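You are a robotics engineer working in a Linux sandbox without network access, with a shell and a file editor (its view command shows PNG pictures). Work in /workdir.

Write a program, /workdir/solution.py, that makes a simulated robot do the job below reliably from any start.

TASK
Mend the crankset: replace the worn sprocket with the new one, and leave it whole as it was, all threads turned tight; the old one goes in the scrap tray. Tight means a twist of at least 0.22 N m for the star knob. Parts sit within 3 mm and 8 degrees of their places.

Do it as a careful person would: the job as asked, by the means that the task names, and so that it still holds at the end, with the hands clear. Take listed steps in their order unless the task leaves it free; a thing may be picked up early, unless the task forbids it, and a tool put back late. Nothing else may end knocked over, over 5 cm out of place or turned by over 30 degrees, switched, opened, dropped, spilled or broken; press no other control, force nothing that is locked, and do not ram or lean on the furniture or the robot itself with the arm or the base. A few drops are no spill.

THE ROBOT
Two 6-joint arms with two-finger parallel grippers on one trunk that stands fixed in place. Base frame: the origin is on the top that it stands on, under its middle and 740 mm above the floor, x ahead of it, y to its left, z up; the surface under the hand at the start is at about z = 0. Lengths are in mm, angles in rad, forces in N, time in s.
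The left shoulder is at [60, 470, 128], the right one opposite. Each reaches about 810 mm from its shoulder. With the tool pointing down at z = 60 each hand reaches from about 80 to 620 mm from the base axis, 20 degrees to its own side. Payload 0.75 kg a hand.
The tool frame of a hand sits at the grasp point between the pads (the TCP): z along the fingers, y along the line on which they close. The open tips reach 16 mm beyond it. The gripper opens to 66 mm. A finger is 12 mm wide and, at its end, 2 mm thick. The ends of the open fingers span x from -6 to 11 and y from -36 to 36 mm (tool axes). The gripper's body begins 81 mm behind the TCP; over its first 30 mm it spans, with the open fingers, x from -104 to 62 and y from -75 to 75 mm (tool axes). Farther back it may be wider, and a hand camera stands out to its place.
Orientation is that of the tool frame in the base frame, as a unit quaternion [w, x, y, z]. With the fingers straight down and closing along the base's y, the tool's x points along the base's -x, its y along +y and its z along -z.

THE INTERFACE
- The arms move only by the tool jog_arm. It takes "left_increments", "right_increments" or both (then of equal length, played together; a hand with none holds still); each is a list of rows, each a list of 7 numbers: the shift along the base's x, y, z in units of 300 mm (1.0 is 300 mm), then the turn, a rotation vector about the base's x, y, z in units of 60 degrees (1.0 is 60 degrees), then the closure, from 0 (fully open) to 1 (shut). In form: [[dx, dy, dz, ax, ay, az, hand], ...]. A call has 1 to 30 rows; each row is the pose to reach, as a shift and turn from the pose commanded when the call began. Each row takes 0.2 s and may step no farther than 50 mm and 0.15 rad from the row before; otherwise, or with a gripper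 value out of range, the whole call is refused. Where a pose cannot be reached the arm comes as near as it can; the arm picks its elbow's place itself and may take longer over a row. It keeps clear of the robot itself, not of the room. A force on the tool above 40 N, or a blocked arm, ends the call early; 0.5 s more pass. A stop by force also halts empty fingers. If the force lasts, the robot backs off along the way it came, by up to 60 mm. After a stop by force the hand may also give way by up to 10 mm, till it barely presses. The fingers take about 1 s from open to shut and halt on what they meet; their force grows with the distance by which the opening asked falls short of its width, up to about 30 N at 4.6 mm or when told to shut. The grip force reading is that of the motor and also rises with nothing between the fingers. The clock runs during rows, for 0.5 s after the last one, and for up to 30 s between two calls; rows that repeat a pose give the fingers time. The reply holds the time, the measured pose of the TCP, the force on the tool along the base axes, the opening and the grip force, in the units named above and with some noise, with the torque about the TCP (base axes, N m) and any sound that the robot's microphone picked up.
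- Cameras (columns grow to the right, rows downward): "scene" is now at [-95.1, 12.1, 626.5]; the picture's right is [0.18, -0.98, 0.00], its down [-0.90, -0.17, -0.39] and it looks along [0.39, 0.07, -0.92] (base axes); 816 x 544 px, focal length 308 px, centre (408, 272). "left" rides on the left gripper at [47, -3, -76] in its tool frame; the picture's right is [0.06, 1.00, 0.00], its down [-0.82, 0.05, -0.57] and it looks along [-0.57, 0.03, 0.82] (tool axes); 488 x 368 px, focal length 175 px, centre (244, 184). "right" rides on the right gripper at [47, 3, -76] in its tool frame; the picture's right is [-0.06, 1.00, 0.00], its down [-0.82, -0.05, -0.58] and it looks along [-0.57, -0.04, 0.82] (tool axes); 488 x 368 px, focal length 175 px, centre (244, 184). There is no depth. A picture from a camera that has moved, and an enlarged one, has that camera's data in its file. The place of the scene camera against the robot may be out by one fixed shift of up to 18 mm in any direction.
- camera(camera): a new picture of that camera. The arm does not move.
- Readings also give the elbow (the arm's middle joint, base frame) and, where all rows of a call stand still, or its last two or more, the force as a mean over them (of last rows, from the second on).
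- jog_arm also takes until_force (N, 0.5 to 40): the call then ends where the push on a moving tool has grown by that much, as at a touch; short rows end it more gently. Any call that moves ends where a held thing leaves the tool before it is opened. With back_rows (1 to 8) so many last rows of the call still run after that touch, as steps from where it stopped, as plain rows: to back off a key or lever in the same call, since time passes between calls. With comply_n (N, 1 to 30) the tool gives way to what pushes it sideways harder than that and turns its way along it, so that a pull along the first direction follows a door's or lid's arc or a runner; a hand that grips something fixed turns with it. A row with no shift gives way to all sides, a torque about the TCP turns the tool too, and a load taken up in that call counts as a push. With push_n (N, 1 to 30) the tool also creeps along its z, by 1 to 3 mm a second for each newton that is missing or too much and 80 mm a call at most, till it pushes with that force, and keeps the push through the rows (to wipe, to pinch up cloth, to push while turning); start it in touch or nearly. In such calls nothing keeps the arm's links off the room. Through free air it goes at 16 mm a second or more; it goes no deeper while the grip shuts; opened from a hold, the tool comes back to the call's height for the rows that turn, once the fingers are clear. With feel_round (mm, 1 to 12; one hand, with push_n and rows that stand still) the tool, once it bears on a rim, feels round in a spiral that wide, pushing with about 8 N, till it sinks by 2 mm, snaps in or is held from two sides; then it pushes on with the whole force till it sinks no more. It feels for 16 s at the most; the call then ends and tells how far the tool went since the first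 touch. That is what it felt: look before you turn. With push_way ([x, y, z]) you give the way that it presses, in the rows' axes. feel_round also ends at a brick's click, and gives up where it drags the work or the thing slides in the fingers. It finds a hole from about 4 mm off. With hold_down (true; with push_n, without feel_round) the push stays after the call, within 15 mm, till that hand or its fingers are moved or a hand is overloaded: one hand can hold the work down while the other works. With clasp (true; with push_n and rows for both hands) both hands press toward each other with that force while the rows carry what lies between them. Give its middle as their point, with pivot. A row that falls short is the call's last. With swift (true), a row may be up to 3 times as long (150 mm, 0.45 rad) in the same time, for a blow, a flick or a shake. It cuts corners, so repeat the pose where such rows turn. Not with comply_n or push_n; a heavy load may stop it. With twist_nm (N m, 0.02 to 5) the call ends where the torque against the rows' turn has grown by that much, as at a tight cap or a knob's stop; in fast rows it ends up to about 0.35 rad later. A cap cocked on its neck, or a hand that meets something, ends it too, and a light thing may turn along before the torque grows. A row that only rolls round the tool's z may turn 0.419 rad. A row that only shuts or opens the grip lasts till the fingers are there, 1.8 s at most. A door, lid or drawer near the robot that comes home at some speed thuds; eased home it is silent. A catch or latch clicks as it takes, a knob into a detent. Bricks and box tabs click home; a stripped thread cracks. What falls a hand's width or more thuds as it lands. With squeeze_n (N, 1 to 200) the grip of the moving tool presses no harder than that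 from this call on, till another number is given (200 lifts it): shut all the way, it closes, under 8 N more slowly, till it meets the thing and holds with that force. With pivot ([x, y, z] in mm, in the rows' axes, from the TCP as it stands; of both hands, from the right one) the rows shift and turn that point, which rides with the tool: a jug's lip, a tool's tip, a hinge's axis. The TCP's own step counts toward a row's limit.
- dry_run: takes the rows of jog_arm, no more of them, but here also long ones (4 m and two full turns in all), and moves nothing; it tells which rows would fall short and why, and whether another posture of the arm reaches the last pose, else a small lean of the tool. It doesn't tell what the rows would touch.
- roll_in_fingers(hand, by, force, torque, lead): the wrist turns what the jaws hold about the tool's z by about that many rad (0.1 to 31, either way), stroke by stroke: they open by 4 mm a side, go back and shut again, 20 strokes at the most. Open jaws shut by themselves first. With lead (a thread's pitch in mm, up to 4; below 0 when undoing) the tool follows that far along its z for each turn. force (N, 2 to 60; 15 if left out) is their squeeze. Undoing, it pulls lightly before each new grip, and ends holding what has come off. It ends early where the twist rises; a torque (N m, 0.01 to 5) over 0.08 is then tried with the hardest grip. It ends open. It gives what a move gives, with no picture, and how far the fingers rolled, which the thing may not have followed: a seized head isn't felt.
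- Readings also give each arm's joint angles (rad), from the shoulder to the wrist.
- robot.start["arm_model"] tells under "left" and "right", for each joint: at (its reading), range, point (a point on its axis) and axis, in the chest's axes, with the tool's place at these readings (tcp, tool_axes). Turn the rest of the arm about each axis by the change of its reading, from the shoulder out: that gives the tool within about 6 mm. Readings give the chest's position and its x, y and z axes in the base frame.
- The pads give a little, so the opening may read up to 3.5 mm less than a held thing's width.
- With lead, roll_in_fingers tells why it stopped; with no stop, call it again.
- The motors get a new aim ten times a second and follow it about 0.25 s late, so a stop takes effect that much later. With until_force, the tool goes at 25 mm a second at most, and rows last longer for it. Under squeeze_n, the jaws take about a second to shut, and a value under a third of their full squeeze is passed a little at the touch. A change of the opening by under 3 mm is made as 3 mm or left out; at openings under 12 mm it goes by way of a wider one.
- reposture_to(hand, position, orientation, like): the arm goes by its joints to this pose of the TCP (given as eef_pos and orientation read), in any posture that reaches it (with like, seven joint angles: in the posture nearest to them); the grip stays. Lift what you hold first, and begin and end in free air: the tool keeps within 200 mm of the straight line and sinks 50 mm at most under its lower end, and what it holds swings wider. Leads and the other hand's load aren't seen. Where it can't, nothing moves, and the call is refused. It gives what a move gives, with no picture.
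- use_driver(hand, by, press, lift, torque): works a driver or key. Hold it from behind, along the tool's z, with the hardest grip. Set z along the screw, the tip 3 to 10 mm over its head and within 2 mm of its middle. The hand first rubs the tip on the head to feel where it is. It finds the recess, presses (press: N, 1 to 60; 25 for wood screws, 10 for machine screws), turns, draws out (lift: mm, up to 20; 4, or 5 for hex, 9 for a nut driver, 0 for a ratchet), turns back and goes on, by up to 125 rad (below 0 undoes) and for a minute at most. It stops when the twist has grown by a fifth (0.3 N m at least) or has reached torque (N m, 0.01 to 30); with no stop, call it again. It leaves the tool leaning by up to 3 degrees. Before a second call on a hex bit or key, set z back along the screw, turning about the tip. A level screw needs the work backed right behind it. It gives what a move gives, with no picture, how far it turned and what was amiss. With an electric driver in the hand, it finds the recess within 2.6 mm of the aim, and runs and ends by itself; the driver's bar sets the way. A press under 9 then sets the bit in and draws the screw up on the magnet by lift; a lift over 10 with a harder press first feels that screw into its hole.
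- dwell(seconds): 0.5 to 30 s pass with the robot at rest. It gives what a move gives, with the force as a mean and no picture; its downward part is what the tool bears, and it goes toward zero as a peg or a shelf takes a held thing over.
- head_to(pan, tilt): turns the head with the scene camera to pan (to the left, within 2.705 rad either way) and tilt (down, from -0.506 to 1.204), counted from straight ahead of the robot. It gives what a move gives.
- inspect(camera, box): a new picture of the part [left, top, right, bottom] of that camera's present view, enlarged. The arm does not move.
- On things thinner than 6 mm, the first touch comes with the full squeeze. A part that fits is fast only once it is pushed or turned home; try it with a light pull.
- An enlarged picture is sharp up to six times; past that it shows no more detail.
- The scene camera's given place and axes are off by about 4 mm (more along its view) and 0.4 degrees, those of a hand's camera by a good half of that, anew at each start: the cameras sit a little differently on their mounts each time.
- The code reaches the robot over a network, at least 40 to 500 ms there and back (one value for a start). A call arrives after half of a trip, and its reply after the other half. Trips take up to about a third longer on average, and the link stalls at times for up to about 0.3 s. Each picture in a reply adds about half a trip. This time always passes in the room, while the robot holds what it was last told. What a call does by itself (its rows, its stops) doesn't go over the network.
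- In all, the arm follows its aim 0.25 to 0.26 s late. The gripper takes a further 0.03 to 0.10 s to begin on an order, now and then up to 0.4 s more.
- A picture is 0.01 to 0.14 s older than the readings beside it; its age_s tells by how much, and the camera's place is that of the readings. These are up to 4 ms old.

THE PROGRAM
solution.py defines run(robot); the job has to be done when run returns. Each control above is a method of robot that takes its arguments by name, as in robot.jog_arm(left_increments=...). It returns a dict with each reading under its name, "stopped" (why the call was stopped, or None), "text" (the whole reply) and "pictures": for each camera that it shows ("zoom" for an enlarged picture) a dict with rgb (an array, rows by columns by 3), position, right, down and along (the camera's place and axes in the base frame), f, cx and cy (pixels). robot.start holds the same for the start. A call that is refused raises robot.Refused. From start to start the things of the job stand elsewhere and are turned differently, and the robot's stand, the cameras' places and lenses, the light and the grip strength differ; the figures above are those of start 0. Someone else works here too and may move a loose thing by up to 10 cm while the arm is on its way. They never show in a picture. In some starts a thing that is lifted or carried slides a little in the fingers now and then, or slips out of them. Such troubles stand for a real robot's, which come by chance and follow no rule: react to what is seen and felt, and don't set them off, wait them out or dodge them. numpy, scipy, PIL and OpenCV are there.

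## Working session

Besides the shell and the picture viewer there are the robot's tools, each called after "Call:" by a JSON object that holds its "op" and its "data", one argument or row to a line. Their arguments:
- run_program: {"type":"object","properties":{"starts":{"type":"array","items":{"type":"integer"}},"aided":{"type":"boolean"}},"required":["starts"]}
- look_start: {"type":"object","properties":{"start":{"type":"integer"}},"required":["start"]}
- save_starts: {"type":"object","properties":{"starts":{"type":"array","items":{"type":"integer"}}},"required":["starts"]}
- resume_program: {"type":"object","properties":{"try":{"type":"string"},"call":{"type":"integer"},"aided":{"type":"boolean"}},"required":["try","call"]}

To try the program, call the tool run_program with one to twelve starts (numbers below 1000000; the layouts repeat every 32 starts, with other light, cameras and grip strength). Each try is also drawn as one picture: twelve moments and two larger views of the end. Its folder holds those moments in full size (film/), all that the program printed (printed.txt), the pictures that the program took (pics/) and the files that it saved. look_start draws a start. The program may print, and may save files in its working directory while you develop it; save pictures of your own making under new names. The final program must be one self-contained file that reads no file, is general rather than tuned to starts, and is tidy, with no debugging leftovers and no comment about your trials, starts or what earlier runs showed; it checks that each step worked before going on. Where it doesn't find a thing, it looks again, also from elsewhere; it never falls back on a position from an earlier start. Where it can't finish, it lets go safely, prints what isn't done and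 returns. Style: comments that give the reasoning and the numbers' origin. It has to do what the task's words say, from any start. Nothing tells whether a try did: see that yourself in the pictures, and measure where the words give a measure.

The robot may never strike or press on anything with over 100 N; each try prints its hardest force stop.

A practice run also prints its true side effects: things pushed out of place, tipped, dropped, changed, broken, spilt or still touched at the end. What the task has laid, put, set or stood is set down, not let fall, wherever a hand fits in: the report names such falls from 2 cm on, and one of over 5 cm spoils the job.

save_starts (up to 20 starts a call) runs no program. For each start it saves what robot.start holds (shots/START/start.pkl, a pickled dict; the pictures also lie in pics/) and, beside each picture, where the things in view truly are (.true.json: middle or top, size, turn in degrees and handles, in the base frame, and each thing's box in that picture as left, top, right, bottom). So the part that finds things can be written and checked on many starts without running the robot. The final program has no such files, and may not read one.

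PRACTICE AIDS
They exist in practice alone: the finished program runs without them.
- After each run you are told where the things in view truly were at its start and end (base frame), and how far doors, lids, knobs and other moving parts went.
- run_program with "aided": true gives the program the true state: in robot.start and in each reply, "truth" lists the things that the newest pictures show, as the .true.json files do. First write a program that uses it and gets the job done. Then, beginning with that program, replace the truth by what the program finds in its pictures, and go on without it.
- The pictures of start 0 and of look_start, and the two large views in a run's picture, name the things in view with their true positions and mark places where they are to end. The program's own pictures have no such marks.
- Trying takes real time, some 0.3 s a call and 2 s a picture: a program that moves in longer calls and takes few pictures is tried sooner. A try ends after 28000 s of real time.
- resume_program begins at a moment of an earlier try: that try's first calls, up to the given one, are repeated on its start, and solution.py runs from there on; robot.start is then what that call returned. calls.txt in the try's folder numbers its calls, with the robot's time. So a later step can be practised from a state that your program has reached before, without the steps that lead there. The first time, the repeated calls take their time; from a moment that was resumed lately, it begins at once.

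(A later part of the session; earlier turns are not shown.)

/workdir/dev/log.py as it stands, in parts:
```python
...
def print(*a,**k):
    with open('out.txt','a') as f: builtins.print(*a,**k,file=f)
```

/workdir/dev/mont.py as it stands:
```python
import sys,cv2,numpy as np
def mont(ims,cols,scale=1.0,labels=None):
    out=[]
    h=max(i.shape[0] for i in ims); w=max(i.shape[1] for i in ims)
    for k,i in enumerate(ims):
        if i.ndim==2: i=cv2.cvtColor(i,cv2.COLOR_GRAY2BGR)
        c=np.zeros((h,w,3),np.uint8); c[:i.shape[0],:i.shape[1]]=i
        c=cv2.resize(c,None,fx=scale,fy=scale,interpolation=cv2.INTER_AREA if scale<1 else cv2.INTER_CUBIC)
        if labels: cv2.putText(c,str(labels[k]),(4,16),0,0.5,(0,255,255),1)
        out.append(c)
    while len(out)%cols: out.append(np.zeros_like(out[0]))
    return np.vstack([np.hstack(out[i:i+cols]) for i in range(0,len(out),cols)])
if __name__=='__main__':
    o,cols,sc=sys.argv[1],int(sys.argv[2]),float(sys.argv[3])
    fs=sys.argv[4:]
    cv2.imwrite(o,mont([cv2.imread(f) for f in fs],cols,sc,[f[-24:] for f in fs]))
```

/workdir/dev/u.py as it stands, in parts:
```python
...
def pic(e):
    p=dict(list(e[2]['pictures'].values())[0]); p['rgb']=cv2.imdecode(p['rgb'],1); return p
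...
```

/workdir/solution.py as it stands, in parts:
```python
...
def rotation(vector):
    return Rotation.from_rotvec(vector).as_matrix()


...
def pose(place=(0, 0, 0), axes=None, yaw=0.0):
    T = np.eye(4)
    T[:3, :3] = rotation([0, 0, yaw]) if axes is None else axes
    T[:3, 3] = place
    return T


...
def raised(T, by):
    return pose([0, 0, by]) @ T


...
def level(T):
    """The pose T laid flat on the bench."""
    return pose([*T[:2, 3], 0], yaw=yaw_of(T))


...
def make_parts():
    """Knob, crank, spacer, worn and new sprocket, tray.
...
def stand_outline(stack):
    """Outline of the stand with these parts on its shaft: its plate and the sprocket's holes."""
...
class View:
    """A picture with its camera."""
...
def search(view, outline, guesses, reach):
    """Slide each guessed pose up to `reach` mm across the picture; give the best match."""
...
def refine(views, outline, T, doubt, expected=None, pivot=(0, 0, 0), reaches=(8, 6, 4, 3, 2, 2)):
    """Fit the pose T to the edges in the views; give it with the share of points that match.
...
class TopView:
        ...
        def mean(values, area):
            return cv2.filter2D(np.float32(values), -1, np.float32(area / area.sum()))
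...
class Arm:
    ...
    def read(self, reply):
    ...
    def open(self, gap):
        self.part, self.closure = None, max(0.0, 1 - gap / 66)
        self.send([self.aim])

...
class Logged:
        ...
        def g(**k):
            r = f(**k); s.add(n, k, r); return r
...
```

```bash
cd /workdir && sed -n 262,405p src/5_job.py
```

```text
            if arm.move(*corners, goal):
                return
        raise GiveUp(f"the {arm.side} arm's way is blocked")

    def withdraw(self, arm):
        """Take the hand back in front of its shoulder, where it hides nothing."""
        if apart(arm.hand(), arm.rest) > 120 or arm.hand()[2, 3] < 250:
            roll = np.clip(arm.polar(arm.hand())[3], -ROLL_LIMIT, ROLL_LIMIT)
            self.travel(arm, downward(arm.rest[:3, 3], roll))
        if arm.calibrated and not arm.aim_known and not arm.part:
            arm.find_aim()

    def grasp_for(self, arm, part):
        """The hand's pose on a part on the bench. Round parts allow any turn: take a roomy one."""
        place = apply(part.pose, part.grip)
        yaws = yaw_of(part.pose) + np.arange(1 if part is self.crank else 24) * np.pi / 12
        room = self.room(without=part).clearance(arm.shape(part.width + 20), place[:2], yaws, place[2])
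        score = np.minimum(room, 20) - 4 * abs(wrap(yaws - yaw_of(part.pose), part.period))
        score -= 2 * abs(wrap(yaws - yaw_of(arm.hand()))) + 1000 * ~arm.reaches(place, yaws, 0)
        note("  grasp room", room[score.argmax()].round())  #DEV
        return downward(place, yaws[score.argmax()])

    def parking_spot(self, part):
        """A spot for a part off the shaft. The larger ones that are still to come choose first."""
        planned = []
        for other in (self.worn, self.crank, self.knob, self.spacer):
            if other is part or other.place == "shaft":
                planned.append((other, self.free_spot(self.main, other, other is self.worn, planned)))
        return dict(planned)[part]

    def free_spot(self, arm, part, between=False, planned=()):
        """A pose for the part on bare bench, with room for the hand that holds it square.
        With `between`, both arms should reach it; without, that space is left free."""
        rebuilt = [(other, raised(self.stand, other.seat)) for other in (self.new, self.crank, self.knob)]
        room = self.room(part, [*rebuilt, *planned])
        xy = GRID[::3, ::3].reshape(-1, 2)
        xy = xy[arm.reaches(xy, z=140) & self.bare[cell_of(xy)] & (abs(xy[:, 1]) < abs(arm.shoulder[1]))][:, None]
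        yaws = np.arange(12) * np.pi / 6
        load = [(x - part.grip[0], y, r, -part.grip[2]) for x, y, r, _, _ in part.body]
        gap = room.clearance(arm.shape(part.width + 20) + load, xy, yaws, part.grip[2])
        margin = Room([], ~self.bare).clearance(load, xy, yaws, part.grip[2])
        least = np.minimum(gap, margin + 4)
        score = 4 * np.minimum(least, 12) + np.minimum(least, 28) - 3 * abs(wrap(yaws - yaw_of(self.stand)))
        stretch = norm(xy - arm.shoulder[:2], axis=2)
        score -= 0.1 * norm(xy - self.stand[:2, 3], axis=2) + 0.25 * np.maximum(225 - stretch, 0)
        shared = self.other(arm).reaches(xy, z=150)
        score += 45 * shared if between else -0.2 * np.maximum(150 - abs(xy[..., 1]), 0)
        score -= 1000 * ~(arm.reaches(xy, yaws + 0.3) & arm.reaches(xy, yaws - 0.3))
        i, j = np.unravel_index(score.argmax(), score.shape)
        note("spot for", part.name, xy[i, 0], np.degrees(yaws[j]).round(), gap[i, j].round(), margin[i, j].round())  #DEV
        if least[i, j] < 2:
            raise GiveUp(f"there is no room on the bench for the {part.name}")
        return pose([*xy[i, 0], 0], yaw=yaws[j]) @ pose([-part.grip[0], 0, 0])


# --------------------------------------------------------------------------------- job

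STROKE = 2 * np.pi / 3      # one turn of the wrist on the knob: two of its six lobes
STROKES = 18                # the knob has 7.5 mm of the stud's thread in it when tight
KNOB_OPENING = 54.0         # 5 mm a side clear of the knob's lobes
TIGHT = 0.38                # the 0.22 N m asked, plus five times the noise of the twist reading


class Job(Bench):
    """The handling of the parts, and the order of the work."""

    def __init__(self, robot):
        super().__init__(robot)
        self.engaged = STROKES              # how many strokes the knob is into its thread
        self.steps = [(self.remove, part) for part in (self.knob, self.crank, self.spacer, self.worn)]
        self.steps += [(self.fit, part) for part in (self.new, self.spacer, self.crank, self.knob)]
        self.steps += [(self.scrap, self.worn)]

    # --------------------------------------------------------- to and from the bench

    def grasp(self, arm, part):
        """Shut the fingers; tell whether they hold something of the part's width."""
        arm.shut()
        note("  shut", part.name, arm.gap, arm.force.round())  #DEV
        if not part.fills(arm.gap):
            return False
        arm.part, arm.in_hand, part.place = part, inv(arm.hand()) @ part.pose, "hand"
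        arm.in_hand[1, 3] -= apply(arm.in_hand, part.grip)[1]       # the fingers centre it
        return True

    def release(self, arm, place):
        part = arm.part
        arm.move(arm.hand(), free=False)    # ease off first, or the hand springs down
        part.place, part.pose = place, arm.held()
        arm.open(part.width + 16)
        arm.rise(45)

    def pick_up(self, arm, part, alone=False):
        """Take a part from the bench. If it is too far, the other arm first lays it nearer."""
        for _ in range(7):
            if not arm.reaches(apply(part.pose, part.grip), z=80 if alone else 115):
                if alone:
                    raise GiveUp(f"the {part.name} lies out of reach")
                self.survey()
                spot = self.free_spot(self.other(arm), part, between=True)
                self.pick_up(self.other(arm), part, alone=True)
                self.park(self.other(arm), spot)
                self.survey()
                continue
            if not arm.calibrated:
                above = at_height(self.grasp_for(arm, part), 80)
                part.pose = self.calibrate(arm, part.outline, part.pose, 30, above)
            elif not arm.aim_known:
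                self.withdraw(arm)
            H = self.grasp_for(arm, part)
            arm.closure = 1 - (part.width + 20) / 66
            self.travel(arm, raised(H, 50))
            if not (arm.calibrated and self.locate(arm, part)):
                self.find(part)
                continue
            goal = downward(apply(part.pose, part.grip), yaw_of(part.pose if part is self.crank else H))
            if apart(goal, H) > 15:
                continue
            arm.reach(raised(goal, 28), within=1.5)
            arm.reach(goal, step=6, free=False)
            if self.grasp(arm, part):
                part.spot = pose([*part.pose[:2, 3], 0], yaw=yaw_of(goal))
                arm.rise(25, step=6)
                return
            arm.open(part.width + 20)
            arm.rise(45)
        raise GiveUp(f"the {part.name} could not be picked up")

    def set_down(self, arm, spot, place):
        """Lower the held part onto a spot till it bears, and let go unless it bore too early."""
        part = arm.part

        def on_spot():
            turn = 0 if part is self.crank else yaw_of(arm.held()) - yaw_of(arm.hand())
            return spot @ pose(yaw=turn) @ inv(arm.in_hand)
        self.travel(arm, raised(on_spot(), 25))
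        self.measure_grip(arm)
        arm.reach(raised(on_spot(), 7), within=2, step=6, free=False)
        arm.lower(raised(on_spot(), -1 if part is self.crank else -6))     # the crank would tip
        if arm.held()[2, 3] > spot[2, 3] + 10:
            note("EARLY", arm.held()[:3, 3])  #DEV
            arm.rise(30)
            return False
        self.release(arm, place)
```

```bash
cd /workdir && cat src/3_vision.py
```

```text
# ------------------------------------------------------------------------------ vision

class View:
    """A picture with its camera."""

    def __init__(self, picture):
        self.focal = picture["f"]
        self.centre = np.array([picture["cx"], picture["cy"]]) - 0.5
        axes = np.column_stack([picture["right"], picture["down"], picture["along"]])
        self.pose = pose(picture["position"], nearest_rotation(axes))
        # The square root evens out the grain between dark and bright areas.
        self.image = cv2.GaussianBlur(np.sqrt(np.float32(picture["rgb"]) + 4), (0, 0), 1.0)
        self.size = np.array(self.image.shape[1::-1])
        self.open = np.pad(np.ones(self.size[::-1] - 6, np.uint8), 3)

    def pixels(self, points):
        local = (points - self.pose[:3, 3]) @ self.pose[:3, :3]
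        return self.centre + self.focal * local[..., :2] / np.maximum(local[..., 2:], 1)

    def colours(self, pixels):
        return cv2.remap(self.image, np.float32(pixels), None, cv2.INTER_LINEAR,
                         borderMode=cv2.BORDER_REPLICATE)

    def shows(self, pixels):
        index = np.clip(np.round(pixels), 0, self.size - 1).astype(int)
        return self.open[index[..., 1], index[..., 0]] > 0

    def cover(self, points, convex=True):
        """Leave out what lies behind these points, such as a finger."""
        corners = np.int32(np.round(self.pixels(points)))
        cv2.fillPoly(self.open, [cv2.convexHull(corners) if convex else corners], 0)

    def hide(self, part, T):
        for x, y, r, bottom, top in part.body:
            self.cover(around(T @ pose([x, y, bottom]), r + 1.5, top - bottom))

    def project(self, outline, T):
        """The outline's visible points, with their pixels and normals in the picture."""
        edges = outline(apply(inv(T), self.pose[:3, 3]))
        edges = edges[self.shows(self.pixels(apply(T, edges[:, :3])))]
        pixels = self.pixels(apply(T, edges[:, :3]))
        along = self.pixels(apply(T, edges[:, :3] + 0.1 * edges[:, 3:])) - pixels
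        along /= norm(along, axis=1, keepdims=True) + 1e-12
        return edges[:, :3], pixels, along[:, ::-1] * [1, -1]

    def box_round(self, points, most=4.0):
        """The box, in the picture's own proportions, to enlarge for these points."""
        pixels = np.clip(self.pixels(points), 0, self.size)
        low, high = pixels.min(0), pixels.max(0)
        size = np.round(self.size * np.clip(((high - low) / self.size).max(), 1 / most, 1))
        corner = np.round(np.clip((low + high - size) / 2, 0, self.size - size))
        return [int(c) for c in np.r_[corner, corner + size]]

    def nearest_edges(self, pixels, normals, reach):
        """For each point the best edge within `reach` pixels along its normal, and its contrast."""
        steps = np.arange(-reach - 1, reach + 1.01, 0.5)
        across = pixels[:, None] + steps[:, None] * normals[:, None]
        along = normals[:, None, ::-1] * [-1, 1]
        profile = sum(self.colours(across + k * along) for k in (-1.5, 0, 1.5)) / 3
        slope = norm(profile[:, 2:] - profile[:, :-2], axis=2)
        before, here, after, steps = slope[:, :-2], slope[:, 1:-1], slope[:, 2:], steps[2:-2]
        peak = (here >= before) & (here >= after) & (here > 0.12)   # weaker ones are grain
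        best = np.arange(len(pixels)), (peak * np.sqrt(here) * np.exp(-(steps / reach) ** 2)).argmax(1)
        between = 0.25 * (after - before) / np.maximum(2 * here - before - after, 1e-6)
        shift = (steps + peak * between)[best]
        return pixels + shift[:, None] * normals, (peak * here)[best]


def search(view, outline, guesses, reach):
    """Slide each guessed pose up to `reach` mm across the picture; give the best match."""
    camera = view.pose[:3, 3]
    depth = max((guesses[0][:3, 3] - camera) @ view.pose[:3, 2], 30)
    span = int(min(reach * view.focal / depth, 100)) + 2
    gx, gy = cv2.Sobel(view.image, -1, 1, 0) / 8, cv2.Sobel(view.image, -1, 0, 1) / 8
    strength = []                           # of the edges in each of eight directions
    for a in np.arange(8) * np.pi / 8:
        c, s = np.float32(np.cos(a)), np.float32(np.sin(a))
        edge = np.clip(norm(gx * c + gy * s, axis=2) - 0.7 * norm(gy * c - gx * s, axis=2), 0, 0.5)
        edge = cv2.GaussianBlur(cv2.dilate(edge, np.ones((3, 3))), (0, 0), 1.5)
        strength.append(np.pad(edge * view.open, span))
    best_score, best = 0, guesses[0]
    for guess in guesses:
        for scale in (1, 0.95, 1.05):
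            T = pose((scale - 1) * (guess[:3, 3] - camera)) @ guess
            points, pixels, normals = view.project(outline, T)
            directions = np.round(np.arctan2(normals[:, 1], normals[:, 0]) * 8 / np.pi) % 8
            score = np.zeros((2 * span + 1, 2 * span + 1), np.float32)
            for (x, y), k in zip(np.round(pixels).astype(int), directions.astype(int)):
                score += strength[k][y:y + 2 * span + 1, x:x + 2 * span + 1]
            _, top, _, where = cv2.minMaxLoc(score)
            if top > best_score:
                depth = (apply(T, points).mean(0) - camera) @ view.pose[:3, 2]
                shift = (np.array(where) - span) * depth / view.focal
                best_score, best = top, pose(view.pose[:3, :2] @ shift) @ T
    return best


def refine(views, outline, T, doubt, expected=None, pivot=(0, 0, 0), reaches=(8, 6, 4, 3, 2, 2)):
    """Fit the pose T to the edges in the views; give it with the share of points that match.

    `doubt` says how far the shifts along and turns about the thing's own axes, at its point
    `pivot`, are likely to differ from `expected`. That settles what a picture leaves open.
    """
    expected = T if expected is None else expected
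    stiffness = np.diag(1 / np.square(doubt))
    to_pivot = pose(pivot)
    for reach in reaches:
        matches = []
        for view in views:
            points, pixels, normals = view.project(outline, T)
            if len(points):
                matches.append((view, points, normals, *view.nearest_edges(pixels, normals, reach)))
        if sum(len(m[1]) for m in matches) < 20:
            return T, 0.0
        contrast = np.concatenate([m[4] for m in matches])
        levers = np.vstack([m[1] for m in matches]) - pivot

        def misses(trial):
            return np.concatenate([((found - view.pixels(apply(trial, points))) * normals).sum(1)
                                   for view, points, normals, found, _ in matches])
        for _ in range(4):
            miss = misses(T)
            J = np.column_stack([(miss - misses(T @ pose(0.01 * e))) / 0.01 for e in np.eye(3)])
            J = np.hstack([J, np.cross(levers, J)])
            weight = np.minimum(contrast / 0.4, 1) / (1 + (miss / (0.3 * reach)) ** 2) ** 2
            weight /= (0.5 * reach) ** 2
            back = inv(T @ to_pivot) @ expected @ to_pivot
            step = np.linalg.solve(J.T @ (J * weight[:, None]) + stiffness,
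                                   J.T @ (weight * miss) + stiffness @ np.r_[back[:3, 3], rotvec(back)])
            T = T @ to_pivot @ pose(step[:3], rotation(step[3:])) @ inv(to_pivot)
    dev_fit(matches, T, (contrast > 0) & (abs(misses(T)) < 1))  #DEV
    return T, np.mean((contrast > 0) & (abs(misses(T)) < 1))


# Maps of the bench have a cell every 3 mm and cover all that the arms reach from above.
CELL = 3.0
GRID = np.stack(np.meshgrid(np.arange(-330, 570, CELL), np.arange(-660, 660, CELL), indexing="ij"), -1)


def cell_of(xy):
    index = np.round((np.asarray(xy)[..., :2] - GRID[0, 0]) / CELL).astype(int)
    index = np.clip(index, 0, np.array(GRID.shape[:2]) - 1)
    return index[..., 0], index[..., 1]


def disc(radius):
    n = int(radius / CELL)
    return np.uint8(np.hypot(*np.mgrid[-n:n + 1, -n:n + 1]) * CELL <= radius)


def distance_to(mask):
    return CELL * cv2.distanceTransform(np.uint8(~mask), cv2.DIST_L2, 5)


class TopView:
    """A picture redrawn from above for things at height z, in colours relative to the bench.

    Ratios to the bench's own colour cancel the light and the camera's colour cast.
    """

    def __init__(self, view, z, blur=0.5):
        points = np.dstack([GRID, np.full(GRID.shape[:2], z)])
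        pixels = view.pixels(points)
        self.seen = view.shows(pixels) & (apply(inv(view.pose), points)[..., 2] > 20)
        r, g, b = cv2.split(np.log(cv2.GaussianBlur(view.colours(pixels), (0, 0), blur) ** 2 + 4))
        # The strip between the two arms' feet is bench for certain.
        strip = self.seen & (abs(GRID[..., 0] - 70) < 120) & (abs(GRID[..., 1]) < 360)
        bench = strip if strip.sum() > 500 else self.seen
        self.light, self.redness, self.yellowness = [c - np.median(c[bench]) for c in (g, r - g, g - b)]

    def likeness(self, colour):
        """From 0 to 1, how well each cell has that colour."""
        saturation = np.hypot(self.redness, self.yellowness)
        if colour == "steel":
            return self.seen * (saturation < 0.25) * np.clip(self.light + 0.1, 0, 1)
        # Hues lie at 4 to 14 degrees for knob and tray, 30 for rust, 60 to 78 for handle and brass.
        low, high, least = {"red": (-15, 19, 0.55), "rust": (19, 45, 0.3), "yellow": (48, 95, 0.4)}[colour]
        hue = np.degrees(np.arctan2(self.yellowness, self.redness))
        return np.float32(self.seen & (hue > low) & (hue < high) & (saturation > least))

    def patches(self, colour, radius, allowed=True, count=4):
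        """Places (x, y) of round patches of that colour and size amid bench, the likeliest first."""
        inner, gap, outer = disc(radius), disc(1.2 * radius + 6), disc(1.2 * radius + 18)
        band = outer - np.pad(gap, (len(outer) - len(gap)) // 2)

        def mean(values, area):
            return cv2.filter2D(np.float32(values), -1, np.float32(area / area.sum()))
        likeness = self.likeness(colour)
        score = allowed * (mean(likeness, inner) - mean(likeness, band)) * mean(self.bare(), band) ** 2
        found = []
        while len(found) < count and score.max() > 0.02:
            found.append(GRID.reshape(-1, 2)[score.argmax()])
            score[norm(GRID - found[-1], axis=2) < 1.5 * radius + 12] = 0
        return found

    def red_rectangle(self, sides):
        """The pose of a red area with about these sides, the shorter along its x; or None."""
        red = cv2.morphologyEx(np.uint8(self.likeness("red")), cv2.MORPH_CLOSE, disc(9))
        for contour in cv2.findContours(red, cv2.RETR_EXTERNAL, cv2.CHAIN_APPROX_NONE)[0]:
            middle, size, angle = cv2.minAreaRect(np.float32(GRID[contour[:, 0, 1], contour[:, 0, 0]]))
            if (abs(np.sort(size) - sides) < 25).all():
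                return pose([*middle, 0], yaw=np.radians(angle + 90 * (size[0] > size[1])))
        return None

    def bare(self):
        """Where the empty bench shows. The floor beyond its edge is yellower by about 0.1."""
        alike = (abs(self.redness) < 0.1) & (abs(self.yellowness) < 0.055) & (abs(self.light) < 0.5)
        return cv2.morphologyEx(np.uint8(alike & self.seen), cv2.MORPH_CLOSE, disc(7)) > 0

    def white_sheets(self, known):
        """White areas that stand out from their ground: the instruction card, a tall tent."""
        white = np.uint8(self.seen & (self.light > 0.5) & ~known)
        white = cv2.morphologyEx(white, cv2.MORPH_CLOSE, disc(15))
        sheets = np.zeros(white.shape, bool)
        for contour in cv2.findContours(white, cv2.RETR_EXTERNAL, cv2.CHAIN_APPROX_SIMPLE)[0]:
            inside = cv2.fillPoly(np.zeros_like(white), [cv2.convexHull(contour)], 1) > 0
            around = (abs(distance_to(inside) - 12) < 6) & self.seen
            if inside.sum() * CELL ** 2 > 600 and around.any() and \
                    np.percentile(self.light[inside], 75) - np.median(self.light[around]) > 0.5:
                sheets |= inside
        return sheets
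```

```bash
cd /workdir && cat src/1_geometry.py src/2_shapes.py; cat dev/build.sh; cat dev/s.py; cat dev/ed.py
```

```text
"""Replace the worn sprocket of a crankset and put the old one in the scrap tray.

The arm on the crankset's side unscrews the star knob, lays knob, crank, spacer and worn
sprocket on bare spots of the bench, builds the stack up again with the new sprocket and
tightens the knob. The other arm takes the worn sprocket over from the bench between them.

The square holes have only 0.3 mm of play a side, far less than the arms' error. So each
arm is first calibrated with its own camera, every part is located by fitting its outline
to the pictures, and the last fraction of a millimetre is found by feel.

Units are mm, rad, N and N m. Poses are 4 x 4 matrices, in the base frame unless said
otherwise. Sizes of parts and fingers were measured in enlarged pictures.
"""
import cv2
import numpy as np
from numpy.linalg import inv, norm
from scipy.optimize import least_squares
from scipy.spatial.transform import Rotation


class GiveUp(Exception):
    """A step failed in spite of its retries."""


# ---------------------------------------------------------------------------- geometry

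def rotation(vector):
    return Rotation.from_rotvec(vector).as_matrix()


def rotvec(matrix):
    return Rotation.from_matrix(matrix[:3, :3]).as_rotvec()


def pose(place=(0, 0, 0), axes=None, yaw=0.0):
    T = np.eye(4)
    T[:3, :3] = rotation([0, 0, yaw]) if axes is None else axes
    T[:3, 3] = place
    return T


def downward(place, yaw):
    """Pose of a hand with the fingers straight down; its camera looks toward `yaw`."""
    return pose(place, yaw=yaw) @ np.diag([-1.0, 1, -1, 1])


def raised(T, by):
    return pose([0, 0, by]) @ T


def at_height(T, z):
    return raised(T, z - T[2, 3])


def level(T):
    """The pose T laid flat on the bench."""
    return pose([*T[:2, 3], 0], yaw=yaw_of(T))


def apply(T, points):
    return np.asarray(points, float) @ T[:3, :3].T + T[:3, 3]


def yaw_of(T):
    """Turn about the vertical. It is read off the y axis, which `downward` leaves alone."""
    return np.arctan2(-T[0, 1], T[1, 1])


def tilt_of(T):
    return np.arccos(np.clip(T[2, 2], -1, 1))


def apart(A, B):
    """Horizontal distance between two poses."""
    return norm(A[:2, 3] - B[:2, 3])


def wrap(angle, period=2 * np.pi):
    return (angle + period / 2) % period - period / 2


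def nearest_rotation(matrix):
    """Axes are given rounded, so they have to be made orthonormal again."""
    u, _, v = np.linalg.svd(matrix)
    return u @ v


# ------------------------------------------------------------------------------ shapes
# An outline is an array of edge points, one row (x, y, z, tangent) each, in the frame of
# its thing and as seen from the point `eye`. A part's frame has its origin under the
# middle of its hole. The stand's frame lies on the bench under the shaft, x along the crank.

SHOULDER = 104.0    # top of the square shaft over the bench
STUD_TOP = 115.0    # top of the M8 stud on it
PITCH = 1.25        # of an M8 thread
HOLE = 6.3          # half the width of the parts' square holes
TRAY_FLOOR = 4.0


def ring(radius, z, n, centre=(0, 0)):
    a = (np.arange(n) + 0.5) * 2 * np.pi / n
    return np.column_stack([centre[0] + radius * np.cos(a), centre[1] + radius * np.sin(a),
                            np.full(n, z), -np.sin(a), np.cos(a), np.zeros(n)])


def around(T, radius, height):
    """Points on both rims of an upright cylinder that stands at the pose T."""
    return apply(T, np.vstack([ring(radius, z, 16)[:, :3] for z in (0, height)]))


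def line(a, b, n, margin=0.08):
    a, b = np.array(a, float), np.array(b, float)
    t = np.linspace(margin, 1 - margin, n)[:, None]
    return np.hstack([a + t * (b - a), np.tile((b - a) / norm(b - a), (n, 1))])


def rectangle(half_x, half_y, z, n, margin=0.15):
    c = [(half_x, -half_y, z), (half_x, half_y, z), (-half_x, half_y, z), (-half_x, -half_y, z)]
    return np.vstack([line(c[i - 1], c[i], n, margin) for i in range(4)])


def polar_curve(radius, angles):
    def points(a):
        return np.column_stack([radius(a) * np.cos(a), radius(a) * np.sin(a), 0 * a])
    tangents = points(angles + 1e-4) - points(angles - 1e-4)
    return np.hstack([points(angles), tangents / norm(tangents, axis=1, keepdims=True)])


def wall_edge(eye, plan, profile):
    """Silhouette of a wall with an anticlockwise ground plan and a profile of (inset, z)."""
    outward = np.column_stack([plan[:, 4], -plan[:, 3]])
    inset, z = np.array(profile, float).T
    offset = ((plan[:, :2] - eye[:2]) * outward).sum(1)
    k = ((offset[:, None] - inset) / (eye[2] - z)).argmax(1)
    return np.column_stack([plan[:, :2] - outward * inset[k, None], z[k], plan[:, 3:]])


def turned_edge(eye, profile, n, centre=(0, 0)):
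    """Silhouette of a convex turned body with a profile of (radius, z)."""
    points = np.vstack([ring(r, z, 72, centre)[:, :3] for r, z in profile])
    rays = points - eye
    basis = np.linalg.svd(rays.mean(0)[None])[2]
    flat = rays @ basis[1:].T / (rays @ basis[0])[:, None]
    hull = cv2.convexHull(np.float32(flat * 1000), returnPoints=False).ravel()
    hull = np.r_[hull, hull[0]]
    length = np.r_[0, np.cumsum(norm(np.diff(flat[hull], axis=0), axis=1))]

    def along(t):
        return np.column_stack([np.interp(t % 1 * length[-1], length, c) for c in points[hull].T])
    t = np.arange(n) / n
    tangents = along(t + 0.005) - along(t - 0.005)
    return np.hstack([along(t), tangents / norm(tangents, axis=1, keepdims=True)])


def unhidden(eye, edges, cylinders):
    """The edge points that none of the upright cylinders (x, y, r, bottom, top) covers."""
    rays = eye - edges[:, :3]
    slope = rays[:, :2] / rays[:, 2:]
    seen = np.ones(len(edges), bool)
    for x, y, r, bottom, top in cylinders:
        low, high = np.maximum(bottom - edges[:, 2], 0.2), top - edges[:, 2]
        offset = edges[:, :2] - [x, y]
        rise = np.clip(-(offset * slope).sum(1) / ((slope ** 2).sum(1) + 1e-9), low, high)
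        seen &= (high <= low) | (norm(offset + slope * rise[:, None], axis=1) > r)
    return edges[seen]


def square_hole(eye, height):
    """The hole's upper rim and as much of the lower one as shows through it."""
    lower = rectangle(HOLE, HOLE, 0, 8)
    at_top = lower[:, :2] + height / eye[2] * (eye[:2] - lower[:, :2])
    return np.vstack([rectangle(HOLE, HOLE, height, 10), lower[(abs(at_top) < HOLE - 0.4).all(1)]])


def knob_outline(eye):
    star = polar_curve(lambda a: 19.9 + 1.71 * np.cos(6 * a), np.arange(90) * np.pi / 45)
    return wall_edge(eye, star, [(2, 12.7), (0, 14.7), (0, 26.2), (1.1, 27.7)])


def spacer_outline(eye):
    return np.vstack([square_hole(eye, 18),
                      turned_edge(eye, [(12, 0), (13.05, 1), (13.05, 17), (12, 18)], 56)])


def crank_outline(eye):
    bar = np.vstack([line((18, -8.7, 0), (80, -8.7, 0), 16), line((80, 8.7, 0), (18, 8.7, 0), 16)])
    handle = [(10.3, 17.8), (11.2, 48.8), (10.3, 62.2), (8.8, 66)]
    return np.vstack([square_hole(eye, 16), wall_edge(eye, bar, [(0, 4), (0, 13.6)]),
                      turned_edge(eye, [(13.2, 0), (13.8, 0.6), (13.8, 15.4), (13.2, 16)], 48),
                      turned_edge(eye, handle, 60, (99.2, 0))])


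def sprocket_outline(eye):
    """What both sprockets share: the hub and four round holes in the 3 mm disc."""
    holes = np.vstack([ring(7.55, 0, 20, (x, y)) for x in (-22.1, 22.1) for y in (-22.1, 22.1)])
    holes = wall_edge(eye, holes * [1, 1, 1, -1, -1, 1], [(0, 0), (0, 3)])
    return np.vstack([unhidden(eye, holes, [(0, 0, 17, 0, 21)]),
                      rectangle(HOLE, HOLE, 21, 10), ring(15.7, 20.6, 24)])


def new_sprocket_outline(eye):
    def radius(angle):
        from_tip = abs(wrap(angle * 12 / np.pi, 1))     # in pitches; there are 24 teeth
        return np.interp(from_tip, [0, 0.04, 0.29, 0.5], [52.5, 52.5, 46.4, 45.4])
    on_teeth = (np.arange(24)[:, None] + [-0.24, -0.15, 0.15, 0.24, 0.5]).ravel() * np.pi / 12
    return np.vstack([sprocket_outline(eye),
                      wall_edge(eye, polar_curve(radius, on_teeth), [(0, 0), (0, 3)])])


def tray_outline(eye):
    """As seen from above its floor: the rim and the floor's edge."""
    return np.vstack([rectangle(75, 80, 32, 40, 0.05), rectangle(70, 75, TRAY_FLOOR, 15, 0.05)])


def finger_outline(gap):
    """The fingertips' edges in the tool frame."""
    g = gap / 2
    corners = np.array([(10.1, g + 13.2, -4), (6, g + 4.7, 16), (6, g, 16), (-3.1, g, 16),
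                        (-10.8, g + 2.2, -4)])
    return np.vstack([line(c[i], c[i + 1], 15)
                      for c in (corners, corners * [1, -1, 1]) for i in (0, 2, 3)])


class Part:
    """A loose thing: its shape, how it is held, and where it is now."""

    def __init__(self, name, outline, body, period, colour, seat=0, grip=(0, 0, 0), width=0):
        self.name = name
        self.outline = outline
        self.body = np.array(body, float)   # upright cylinders (x, y, r, bottom, top)
        self.period = period                # the turn after which it looks the same
        self.colour = colour                # its colour patch: name, radius, place on the part
        self.seat = seat                    # height of its underside on the shaft
        self.grip = np.array(grip, float)   # where the TCP goes
        self.width = width                  # between the fingers
        self.pose = None
        self.spot = None                    # a free place for it on the bench
        self.place = "bench"                # or "shaft", "hand", "tray"

    def fills(self, gap):
        """Whether shut fingers with this opening hold the part; their pads give by about 1 mm."""
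        return abs(gap + 1 - self.width) < 4

    def turns(self, T, sweep=2 * np.pi):
        """The pose T turned in steps over the sweep, as far as that makes it look different."""
        step = 1.6 / max(norm(self.body[:, :2], axis=1) / 2 + self.body[:, 2])     # 1.6 mm at its rim
        n = round(min(sweep, self.period) / step / 2)
        return [T @ pose(yaw=k * step) for k in range(-n, n + 1)]

    def surroundings(self, T, margin):
        """Points round the part at the pose T, to frame it in a picture."""
        return np.vstack([around(T @ pose([x, y, bottom]), r + margin, top - bottom)
                          for x, y, r, bottom, top in self.body])


def make_parts():
    """Knob, crank, spacer, worn and new sprocket, tray.

    The fingertips reach 16 mm beyond the TCP, so these grips leave them 2 to 5 mm over the
    bench or the sprocket's disc. The crank is held by its bar, near its centre of mass.
    """
    sprocket = dict(body=[(0, 0, 52, 0, 3), (0, 0, 16, 0, 21)], period=np.pi / 2, seat=50,
                    grip=(0, 0, 22), width=32)
    crank = [(0, 0, 14, 0, 16), (100, 0, 12, 3, 66)] + [(x, 0, 11, 3, 14) for x in range(20, 95, 10)]
    tray = [(x, y, 6, 0, 32) for x, y in rectangle(72, 77, 0, 16, 0)[:, :2]]
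    return (Part("star knob", knob_outline, [(0, 0, 22, 13, 28), (0, 0, 11, 0, 13)], np.pi / 3,
                 ("red", 19, (0, 0, 22)), 105, (0, 0, 21), 41),
            Part("crank", crank_outline, crank, 2 * np.pi,
                 ("yellow", 11, (100, 0, 45)), 89, (50, 0, 19), 18),
            Part("spacer", spacer_outline, [(0, 0, 13, 0, 18)], np.pi / 2,
                 ("yellow", 12, (0, 0, 12)), 71, (0, 0, 19), 26),
            Part("worn sprocket", sprocket_outline, colour=("rust", 46, (0, 0, 3)), **sprocket),
            Part("new sprocket", new_sprocket_outline, colour=("steel", 46, (0, 0, 3)), **sprocket),
            Part("scrap tray", tray_outline, tray, np.pi, ("red", 74, (0, 0, 16))))


def outline_on_shaft(part, z):
    """A part's outline at height z on the shaft, without what the shaft hides."""
    shaft = [(0, 0, 6.2, 0, SHOULDER - z), (0, 0, 4.2, 0, STUD_TOP - z)]
    return lambda eye: unhidden(eye, part.outline(eye), shaft)


def stand_outline(stack):
    """Outline of the stand with these parts on its shaft: its plate and the sprocket's holes."""
    bearing = [(0, 0, 30, 8, 36), (0, 34, 14, 8, 22), (0, -34, 14, 8, 22), (0, 0, 9, 8, STUD_TOP)]
    covers = bearing + [c + [0, 0, 1, p.seat, p.seat] for p in stack for c in p.body]
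    edges = [rectangle(50, 70, 8, 40, 0.02)]
    if stack:
        edges += [ring(7.3, 53, 14, (x, y)) for x in (-22, 22) for y in (-22, 22)]
    return lambda eye: unhidden(eye, np.vstack(edges), covers)


cd /workdir
if [ "$1" = final ]; then cat src/[1-5]_*.py | grep -v '#DEV' > solution.py; else cat src/[1-5]_*.py dev/wrap.py $1 > solution.py; fi
python3 -c "import ast;ast.parse(open('/workdir/solution.py').read())"; wc -l solution.py
import sys,glob,re,numpy as np
def nums(s): return [float(x) for x in re.findall(r'-?\d+\.?\d*',s)]
def short(l):
    l=re.sub(r' +',' ',l.strip()).replace('[ ','[').replace(' ]',']').replace('. ',' ').replace('.]',']').replace('.0,',',').replace(' sprocket','').replace('star ','')
    return l[:135]
for d in sorted(glob.glob(f'/workdir/runs/{int(sys.argv[1]):03d}_*'),key=lambda d:int(d.split('start')[1])):
    if len(sys.argv)>2 and d.split('start')[1] not in sys.argv[2:]: continue
    print('##',d.split('/')[-1]); steps=set(); wig=[]
    for l in open(d+'/out.txt'):
        w=l.split()
        if len(w)<2: continue
        k=w[1]; br=re.findall(r'\[([^\]]*)\]',l); show=False
        if k!='wiggle' and k!='lower' and wig:
            if len(wig)>1: print('  ',wig[0],'wiggles',len(wig),cur)
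            wig=[]
        if k=='==':
            cur=' '.join(w[2:]); show=cur in steps; steps.add(cur)
        elif k=='wiggle': wig.append(w[0])
        elif k.isupper() or 'Traceback' in l or 'Error' in l: show=True
        elif k=='grip':
            e=np.array(nums(br[0])); q=nums(l.split(']')[2])[0]
            show=q<0.62 or abs(e[:3]).max()>2.5 or abs(e[3:5]).max()>4
        elif k=='locate':
            e=np.array(nums(br[1])); q=nums(l.split(']')[2])[0]
            show=q<0.68 or abs(e[:2]).max()>(16 if 'tray' in l else 10) or abs(e[2])>4
        elif k=='shaft':
            e=np.array(nums(br[0])); q=nums(l.split(']')[1])[0]; show=q<0.65 or abs(e[:3]).max()>2
        elif k=='stand':
            e=np.array(nums(br[0])); q=nums(l.split(']')[1])[0]; show=q<0.68 or abs(e[:3]).max()>1.5
        elif k in('spot','crankset','sighting') and w[2]!='for': show=float(w[-1])<0.66
        elif k=='spot': show=min(float(w[-1])+4,float(w[-2]))<7
        elif k=='travel': show=float(w[-2])<5
        elif k=='grasp': show=float(w[-1])<5
        elif k=='reach': e=np.array(nums(br[0])); show=abs(e[2])>4 or abs(e[:2]).max()>2.5
        if show: print('  ',short(l))
import glob
def sub(old,new,cnt=1):
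    hits=[(f,open(f).read()) for f in sorted(glob.glob('/workdir/src/*.py'))]; n=sum(s.count(old) for f,s in hits)
    assert n==cnt or (cnt==0 and n), (n,old[:80])
    for f,s in hits:
        if old in s: open(f,'w').write(s.replace(old,new))
def block(start,end,new):
    hits=[(f,open(f).read()) for f in sorted(glob.glob('/workdir/src/*.py'))]; hits=[h for h in hits if start in h[1]]; assert len(hits)==1 and hits[0][1].count(start)==1,start
    f,s=hits[0]; i=s.index(start); j=s.index(end,i+1) if end else len(s); open(f,'w').write(s[:i]+new+s[j:])
```

```bash
cd /workdir && cat dev/u.py dev/wrap.py dev/t20.py dev/o.sh; ls runs | tail -14; head -30 runs/013*start19/out.txt | cut -c1-200
```

```text
import numpy as np, cv2, json, pickle, sys, glob
sys.path.insert(0,'/workdir/dev')
from mont import mont
np.set_printoptions(suppress=True,linewidth=170,precision=3)
def loadpic(path):
    d=json.load(open(path.replace('.png','.json')))
    d={k:(np.array(v) if isinstance(v,list) else v) for k,v in d.items()}
    d['rgb']=cv2.imread(path)[:,:,::-1].copy(); return d
def rundir(n):
    n=str(n).split('_'); return glob.glob(f'/workdir/runs/{int(n[0]):03d}_'+('*' if len(n)==1 else '*[a-z]'+n[1]))[0]
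def loadlog(n):
    L=pickle.load(open(rundir(n)+'/log.pkl','rb'))
    return L
def pic(e):
    p=dict(list(e[2]['pictures'].values())[0]); p['rgb']=cv2.imdecode(p['rgb'],1); return p
def rect(p,c,z,half,res,gain=1,grid=10):
    n=int(2*half/res); u=(np.arange(n)+.5)*res-half
    X,Y=np.meshgrid(c[0]+u,c[1]-u); P=np.stack([X,Y,0*X+z],-1)-p['position']
    d=P@p['along']; mx=p['cx']+p['f']*(P@p['right'])/d-.5; my=p['cy']+p['f']*(P@p['down'])/d-.5
    im=cv2.remap(p['rgb'][:,:,::-1],mx.astype('f'),my.astype('f'),cv2.INTER_CUBIC)
    im=np.clip(im*float(gain),0,255).astype('uint8')
    if grid:
        for a in np.arange(-(half//grid)*grid,half,grid):
            for b in np.arange(-(half//grid)*grid,half,grid):
                cv2.circle(im,(int((a+half)/res),int((b+half)/res)),2 if a==0 or b==0 else 1,(0,255,0),-1)
    return im


# ---- development wrapper
import pickle, traceback, time
np.set_printoptions(suppress=True, linewidth=170, precision=1)
LOG = []; TRUTH = {}; NOW = [0]; PICS = [None]
class Logged:
    def __init__(s, r):
        s.r = r; s.start = r.start; s.Refused = r.Refused; s.add('start', {}, r.start)
    def add(s, n, k, r):
        q = {a: b for a, b in r.items() if a != 'pictures'}
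        q['pictures'] = {c: {a: (b if a != 'rgb' else cv2.imencode('.png', b)[1]) for a, b in p.items()} for c, p in r.get('pictures', {}).items()}
        LOG.append((n, k, q, {}))
        if q['pictures']: PICS[0] = len(LOG) - 1; TRUTH.clear()
        for t in r.get('truth') or []:
            if 'centre' in t: TRUTH[t['name']] = t
        NOW[0] = r.get('time_s', NOW[0])
        for l in r.get('text', '').splitlines():
            if any(w in l.lower() for w in ('sound', 'thud', 'crack', 'click', 'heard')): note('SOUND', l[:150])
    def __getattr__(s, n):
        f = getattr(s.r, n)
        def g(**k):
            r = f(**k); s.add(n, k, r); return r
        return g
def note(*a):
    with open('out.txt', 'a') as f: print(len(LOG) - 1, *a, file=f)
def dev_err(A, H): return np.r_[A[:3, 3] - H[:3, 3], np.degrees(rotvec(A[:3, :3] @ H[:3, :3].T))].round(1)
def dev_true(part): return ' '.join(f"T{t['centre']},{t['yaw']},{t['tilt']}" for n, t in TRUTH.items() if part.name in n)
def dev_look(arm, view):
    view.index = len(LOG) - 1
    LOG[-1][3].update(T=view.pose.copy(), open=np.packbits(view.open), fits=[])
    if arm: LOG[-1][3].update(H=arm.hand(), gap=arm.gap, G=arm.in_hand if arm.part else None, part=arm.part and arm.part.name)
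def dev_fit(matches, T, good):
    k = 0
    for view, points, *_ in matches:
        if hasattr(view, 'index'): LOG[view.index][3]['fits'].append((T, view.pixels(apply(T, points)), good[k:k + len(points)]))
        k += len(points)
run0 = run
def run(robot):
    t = time.process_time()
    try: run0(Logged(robot))
    except Exception: note(traceback.format_exc()); print(traceback.format_exc()[-400:])
    finally:
        pickle.dump(LOG, open('log.pkl', 'wb')); print('calls', len(LOG), 'time', NOW[0], 'cpu', round(time.process_time() - t))
from u import *
exec(open('/workdir/solution.py').read())
np.set_printoptions(precision=2)
parts={p.name.split()[0]:p for p in make_parts()}
cases=[]
for d in sorted(glob.glob('/workdir/runs/012_*')):
    L=pickle.load(open(d+'/log.pkl','rb'))
    for l in open(d+'/out.txt'):
        w=l.split()
        if len(w)>2 and w[1] in('locate','grip') and w[2]!='scrap':
            e=L[int(w[0])]; v=View(pic(e)); v.pose=e[3]['T']; v.open=np.unpackbits(e[3]['open'])[:v.open.size].reshape(v.open.shape)
            T,_,g=e[3]['fits'][-1]
            if g.mean()>.6 and (T[2,3]<30 or w[1]=='grip'): cases.append((w[1],w[2],v,T))
pickle.dump(cases,open('/tmp/cases.pkl','wb'))
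def test(name,outline,tag):
    o=[]
    for kind in('locate','grip'):
        r=[]
        for k,n,v,T in cases:
            if n==name and k==kind:
                T2,q=refine([v],outline,T,[20,20,3,.015,.015,.1] if k=='locate' else [3,3,3,.1,.1,1],pose([*T[:2,3],0],yaw=yaw_of(T)) if k=='locate' else T,reaches=(5,4,3,2,2)); r.append((T2[2,3]-(T[2,3] if k=='grip' else 0),q))
        o.append(np.mean(r,0))
    print(name,tag,*o)
def crank(L=100,hr=0,boss=14,bar=8.8,top=66,bz=(4,13.6),h=16):
    def f(eye):
        b = np.vstack([line((18, -bar, 0), (80, -bar, 0), 16), line((80, bar, 0), (18, bar, 0), 16)])
        handle = [(10.3+hr, 17.8), (11.2+hr, 48.8), (10.3+hr, top-3.8), (8.8+hr, top)]
        return np.vstack([square_hole(eye, h), wall_edge(eye, b, [(0, bz[0]), (0, bz[1])]),
                      turned_edge(eye, [(boss-.6, 0), (boss, 0.6), (boss, h-.6), (boss-.6, h)], 48), turned_edge(eye, handle, 60, (L, 0))])
    return f
for k in ({},dict(L=99),dict(boss=13.7),dict(hr=-.2),dict(hr=-.2,boss=13.7),dict(bar=8.6),dict(bar=9),dict(bar=9,bz=(3,13))): test('crank',crank(**k),k)
def scaled(o,s): return lambda eye: o(eye/[s,s,1])*[s,s,1,1,1,1]
for n,ss in (('star',(1,.99)),('spacer',(1,1.005)),('new',(1,1.01)),('worn',(1,1.01)),('crank',(.99,))):
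    for s in ss: test(n,scaled(parts[n].outline,s),s)
# o.sh RUN_START from to [exclude]
awk -v a=$2 -v b=$3 '($1+0>=a && $1+0<=b)' /workdir/runs/$(printf %03d ${1%_*})_*[a-z]${1#*_}/out.txt | grep -v "${4:-@@}" | sed 's/  */ /g;s/\[ /[/g;s/ \]/]/g;s/\. / /g;s/\.\]/]/g;s/-0 /0 /g;s/\.0,/,/g' | cut -c1-170
012_start8
012_start9
013_start10
013_start11
013_start12
013_start13
013_start14
013_start15
013_start16
013_start17
013_start18
013_start19
013_start21
013_start25
3 crankset [ 46.1 248.6   4.8] 0.1 0.79
5 spot new sprocket [187.4  15.7  -4.6] 34.0 0.92
6   travel [ 46. 249. 238.] 0.0 z 284.0 2 12 12
11 aim [  6.4 -18.2   0. ] [[  1.8  -4.6   0.4  -5.  -10.2   2.1]
 [  2.8  14.2  10.    4.    6.8   2.3]]
13 seat [-1.  -2.4 -1.1] 1.0
14 sighting 0.56
14 calib [ 0.2  0.1  0.4 -4.3  0.1 -2.2] [-1.  -2.4 -1.1] [ 50.1 213.8   0.2] 0.2 rms 0.05
16 sighting 0.94
16 calib [-0.7 -0.3  0.1 -4.1  5.3 -3.3] [ 8.3 -2.5 -1.1] [ 42.  239.7   0.4] -0.6 rms 8.2
18 sighting 0.88
18 calib [-1.9 -0.1  0.2 -4.4  4.3 -6.6] [ 6.7 -2.5 -1. ] [ 45.3 240.4   0.1] -1.8 rms 10.44
20 sighting 0.96
20 calib [-1.9  0.1 -0.  -4.5  4.7 -6.7] [ 3.8 -2.5 -0.8] [ 47.9 242.8   0.6] -1.9 rms 9.0
20 == remove star knob
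20   travel [295. 470. 315.] 93.0 z 315.0 2 12 12
22 spot for worn sprocket [93. 69.] 0.0 7.0 10.0
22 spot for crank [192. 150.] 330.0 33.0 31.0
22 spot for star knob [228. 222.] 300.0 24.0 21.0
22 spot for spacer [246. 384.] 0.0 77.0 23.0
22   travel [ 48. 243. 172.] -62.0 z 314.0 2 12 12
29     reach 4 [-0.7  0.9 -0.   0.4 -0.1  0.4] [ 0. -4.  1.]
31     reach 1 [-0.5 -0.3  0.1 -0.2 -0.1 -0.3] [ 1. -1.  4.]
33   undo 17 40.3 [ 3.1 -0.7 -1.1 -1.1 -0.1] [ 8. -2. 14.] -0.08
37     reach 2 [ 0.3 -0.5 -0.1  0.1  0.1  0. ] [ 2.  6. -3.]
39   undo 16 40.2 [ 4.2  1.  -0.3 -0.3 -0.9] [ 6. 10.  9.] -0.1
43     reach 2 [-0.1 -0.5  0.4 -0.1 -0.  -0.1] [ 0.  1. -4.]
45   undo 15 39.6 [ 4.   0.8  0.6 -0.4 -0.4] [ 5. -1. -0.] -0.05
49     reach 1 [-0.8 -0.   0.   0.   0.  -0.1] [-1.  1.  4.]
51   undo 14 39.5 [ 3.  -0.3 -0.5 -0.5 -0.2] [ 2. -7.  9.] -0.18
```

```bash
cd /workdir/dev && cat show.py && python3 show.py 13_19 14 16 && echo ok
```

```text
# show.py RUN idx... : pictures with their fitted outlines
from u import *
def drawn(L,k,s=1):
    p=pic(L[k]); im=np.clip(p['rgb'][:,:,::-1]*1.3,0,255).astype('uint8').copy()
    for T,uv,good in L[k][3].get('fits',[]):
        for u,g in zip(uv,good): cv2.circle(im,(int(round(u[0])),int(round(u[1]))),1,(0,255,0) if g else (255,0,255),-1)
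    return im if im.shape[1]<500 else cv2.resize(im,(552,368),interpolation=cv2.INTER_AREA)
if __name__=='__main__':
    ims=[];lab=[]
    for a in sys.argv[1:]:
        if '_' in a: L=loadlog(a); r=a
        else: ims.append(drawn(L,int(a))); lab.append(r+':'+a)
    cv2.imwrite('/workdir/dev/m.png',mont(ims,min(3,len(ims)),1,lab))
ok
```

View /workdir/dev/m.png

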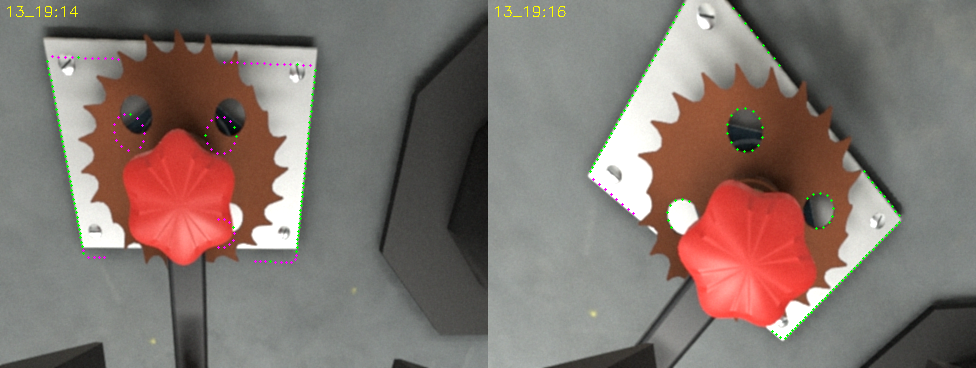

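```bash
cd /workdir/dev && cat > t21.py <<'EOF'
from u import *
exec(open('/workdir/solution.py').read())
import time
from multiprocessing import Pool
cv2.setNumThreads(1)
P=make_parts(); stack=[P[3],P[2],P[1],P[0]]
def one(d):
    L=pickle.load(open(d+'/log.pkl','rb')); out=[]; rng=np.random.default_rng(1)
    idx=[int(l.split()[0]) for l in open(d+'/out.txt') if len(l.split())>1 and l.split()[1]=='sighting']
    for n,i in enumerate(idx[::4][:2]):
        e=L[i]; v=View(pic(e)); v.pose=e[3]['T']; v.open=np.unpackbits(e[3]['open'])[:v.open.size].reshape(v.open.shape)
        outline=stand_outline(stack) if n==0 else P[3].outline
        thing=level(L[idx[4*n+3]][3]['fits'][-1][0]); T0,_,g=e[3]['fits'][-1]
        wrist=raised(e[3]['H'],200)[:3,3]; r=[]
        for k in range(6):
            th=thing if k==0 else pose(wrist,rotation([*rng.uniform(-.1,.1,2),0]))@pose(-wrist)@T0@pose([*rng.uniform(-15,15,2),rng.uniform(-8,8)],yaw=rng.uniform(-.15,.15))
            leans=np.array([0,-.07,.07]); t=time.time()
            guesses=[pose(wrist,rotation([a,b,0]))@pose(-wrist)@th@pose(yaw=c) for a in leans for b in leans for c in np.linspace(-.15,.15,7)]
            T=search(v,outline,guesses,30)
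            T,q=refine([v],outline,T,[20,20,20,.1,.1,.1],reaches=(10,8,6,4,3,2,2)); t=time.time()-t
            T=search(v,outline,[th@pose(yaw=c) for c in np.linspace(-.15,.15,7)],45)
            T,q0=refine([v],outline,T,[20,20,20,.1,.1,.1],reaches=(10,8,6,4,3,2,2))
            r.append((q,q0))
        r=np.array(r); out.append(f'{g.mean():.2f} new {r[:,0].min():.2f} old {r[:,1].min():.2f} {t:.1f}s')
    return d[-11:],out
with Pool(4) as p:
    for r in p.imap(one,sorted(glob.glob('/workdir/runs/01[23]_*'))): print(*r)
EOF
nproc; python3 t21.py
```

```text
2
/012_start0 ['0.94 new 0.93 old 0.93 0.9s', '0.98 new 0.96 old 0.97 0.8s']
/012_start2 ['1.00 new 1.00 old 0.59 0.9s', '1.00 new 1.00 old 0.99 0.8s']
/012_start3 ['1.00 new 1.00 old 0.53 1.0s', '0.84 new 0.88 old 0.89 0.8s']
/012_start5 ['0.95 new 0.93 old 0.62 1.0s', '0.97 new 0.97 old 0.97 0.7s']
/012_start6 ['1.00 new 1.00 old 0.53 0.9s', '0.90 new 0.97 old 0.97 0.8s']
/012_start7 ['1.00 new 1.00 old 0.58 0.9s', '0.84 new 0.89 old 0.90 0.6s']
/012_start8 ['1.00 new 1.00 old 0.80 0.9s', '0.91 new 0.95 old 0.95 0.7s']
/012_start9 ['1.00 new 1.00 old 0.60 0.9s', '0.98 new 0.99 old 0.99 0.8s']
013_start10 ['1.00 new 1.00 old 0.58 0.9s', '0.95 new 0.88 old 0.85 0.9s']
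013_start11 ['1.00 new 1.00 old 0.44 1.0s', '0.98 new 0.98 old 0.98 0.9s']
013_start12 ['1.00 new 1.00 old 1.00 1.0s', '0.94 new 0.88 old 0.87 0.9s']
013_start13 ['1.00 new 1.00 old 0.59 1.2s', '0.94 new 0.91 old 0.90 0.8s']
013_start14 ['0.95 new 0.95 old 0.64 0.9s', '1.00 new 0.99 old 0.99 0.8s']
013_start15 ['0.91 new 0.91 old 0.81 0.9s', '0.98 new 0.98 old 0.97 0.8s']
013_start16 ['1.00 new 1.00 old 0.53 0.9s', '0.93 new 0.90 old 0.92 0.6s']
013_start17 ['1.00 new 1.00 old 1.00 0.9s', '0.78 new 0.78 old 0.75 0.7s']
013_start18 ['0.99 new 0.99 old 0.52 0.8s', '0.99 new 0.99 old 0.99 0.4s']
013_start19 ['0.56 new 0.68 old 0.44 0.9s']
013_start21 ['1.00 new 1.00 old 1.00 0.9s', '0.88 new 0.88 old 0.88 0.4s']
013_start25 ['0.99 new 0.99 old 0.57 0.8s', '0.98 new 0.97 old 0.97 0.3s']
```

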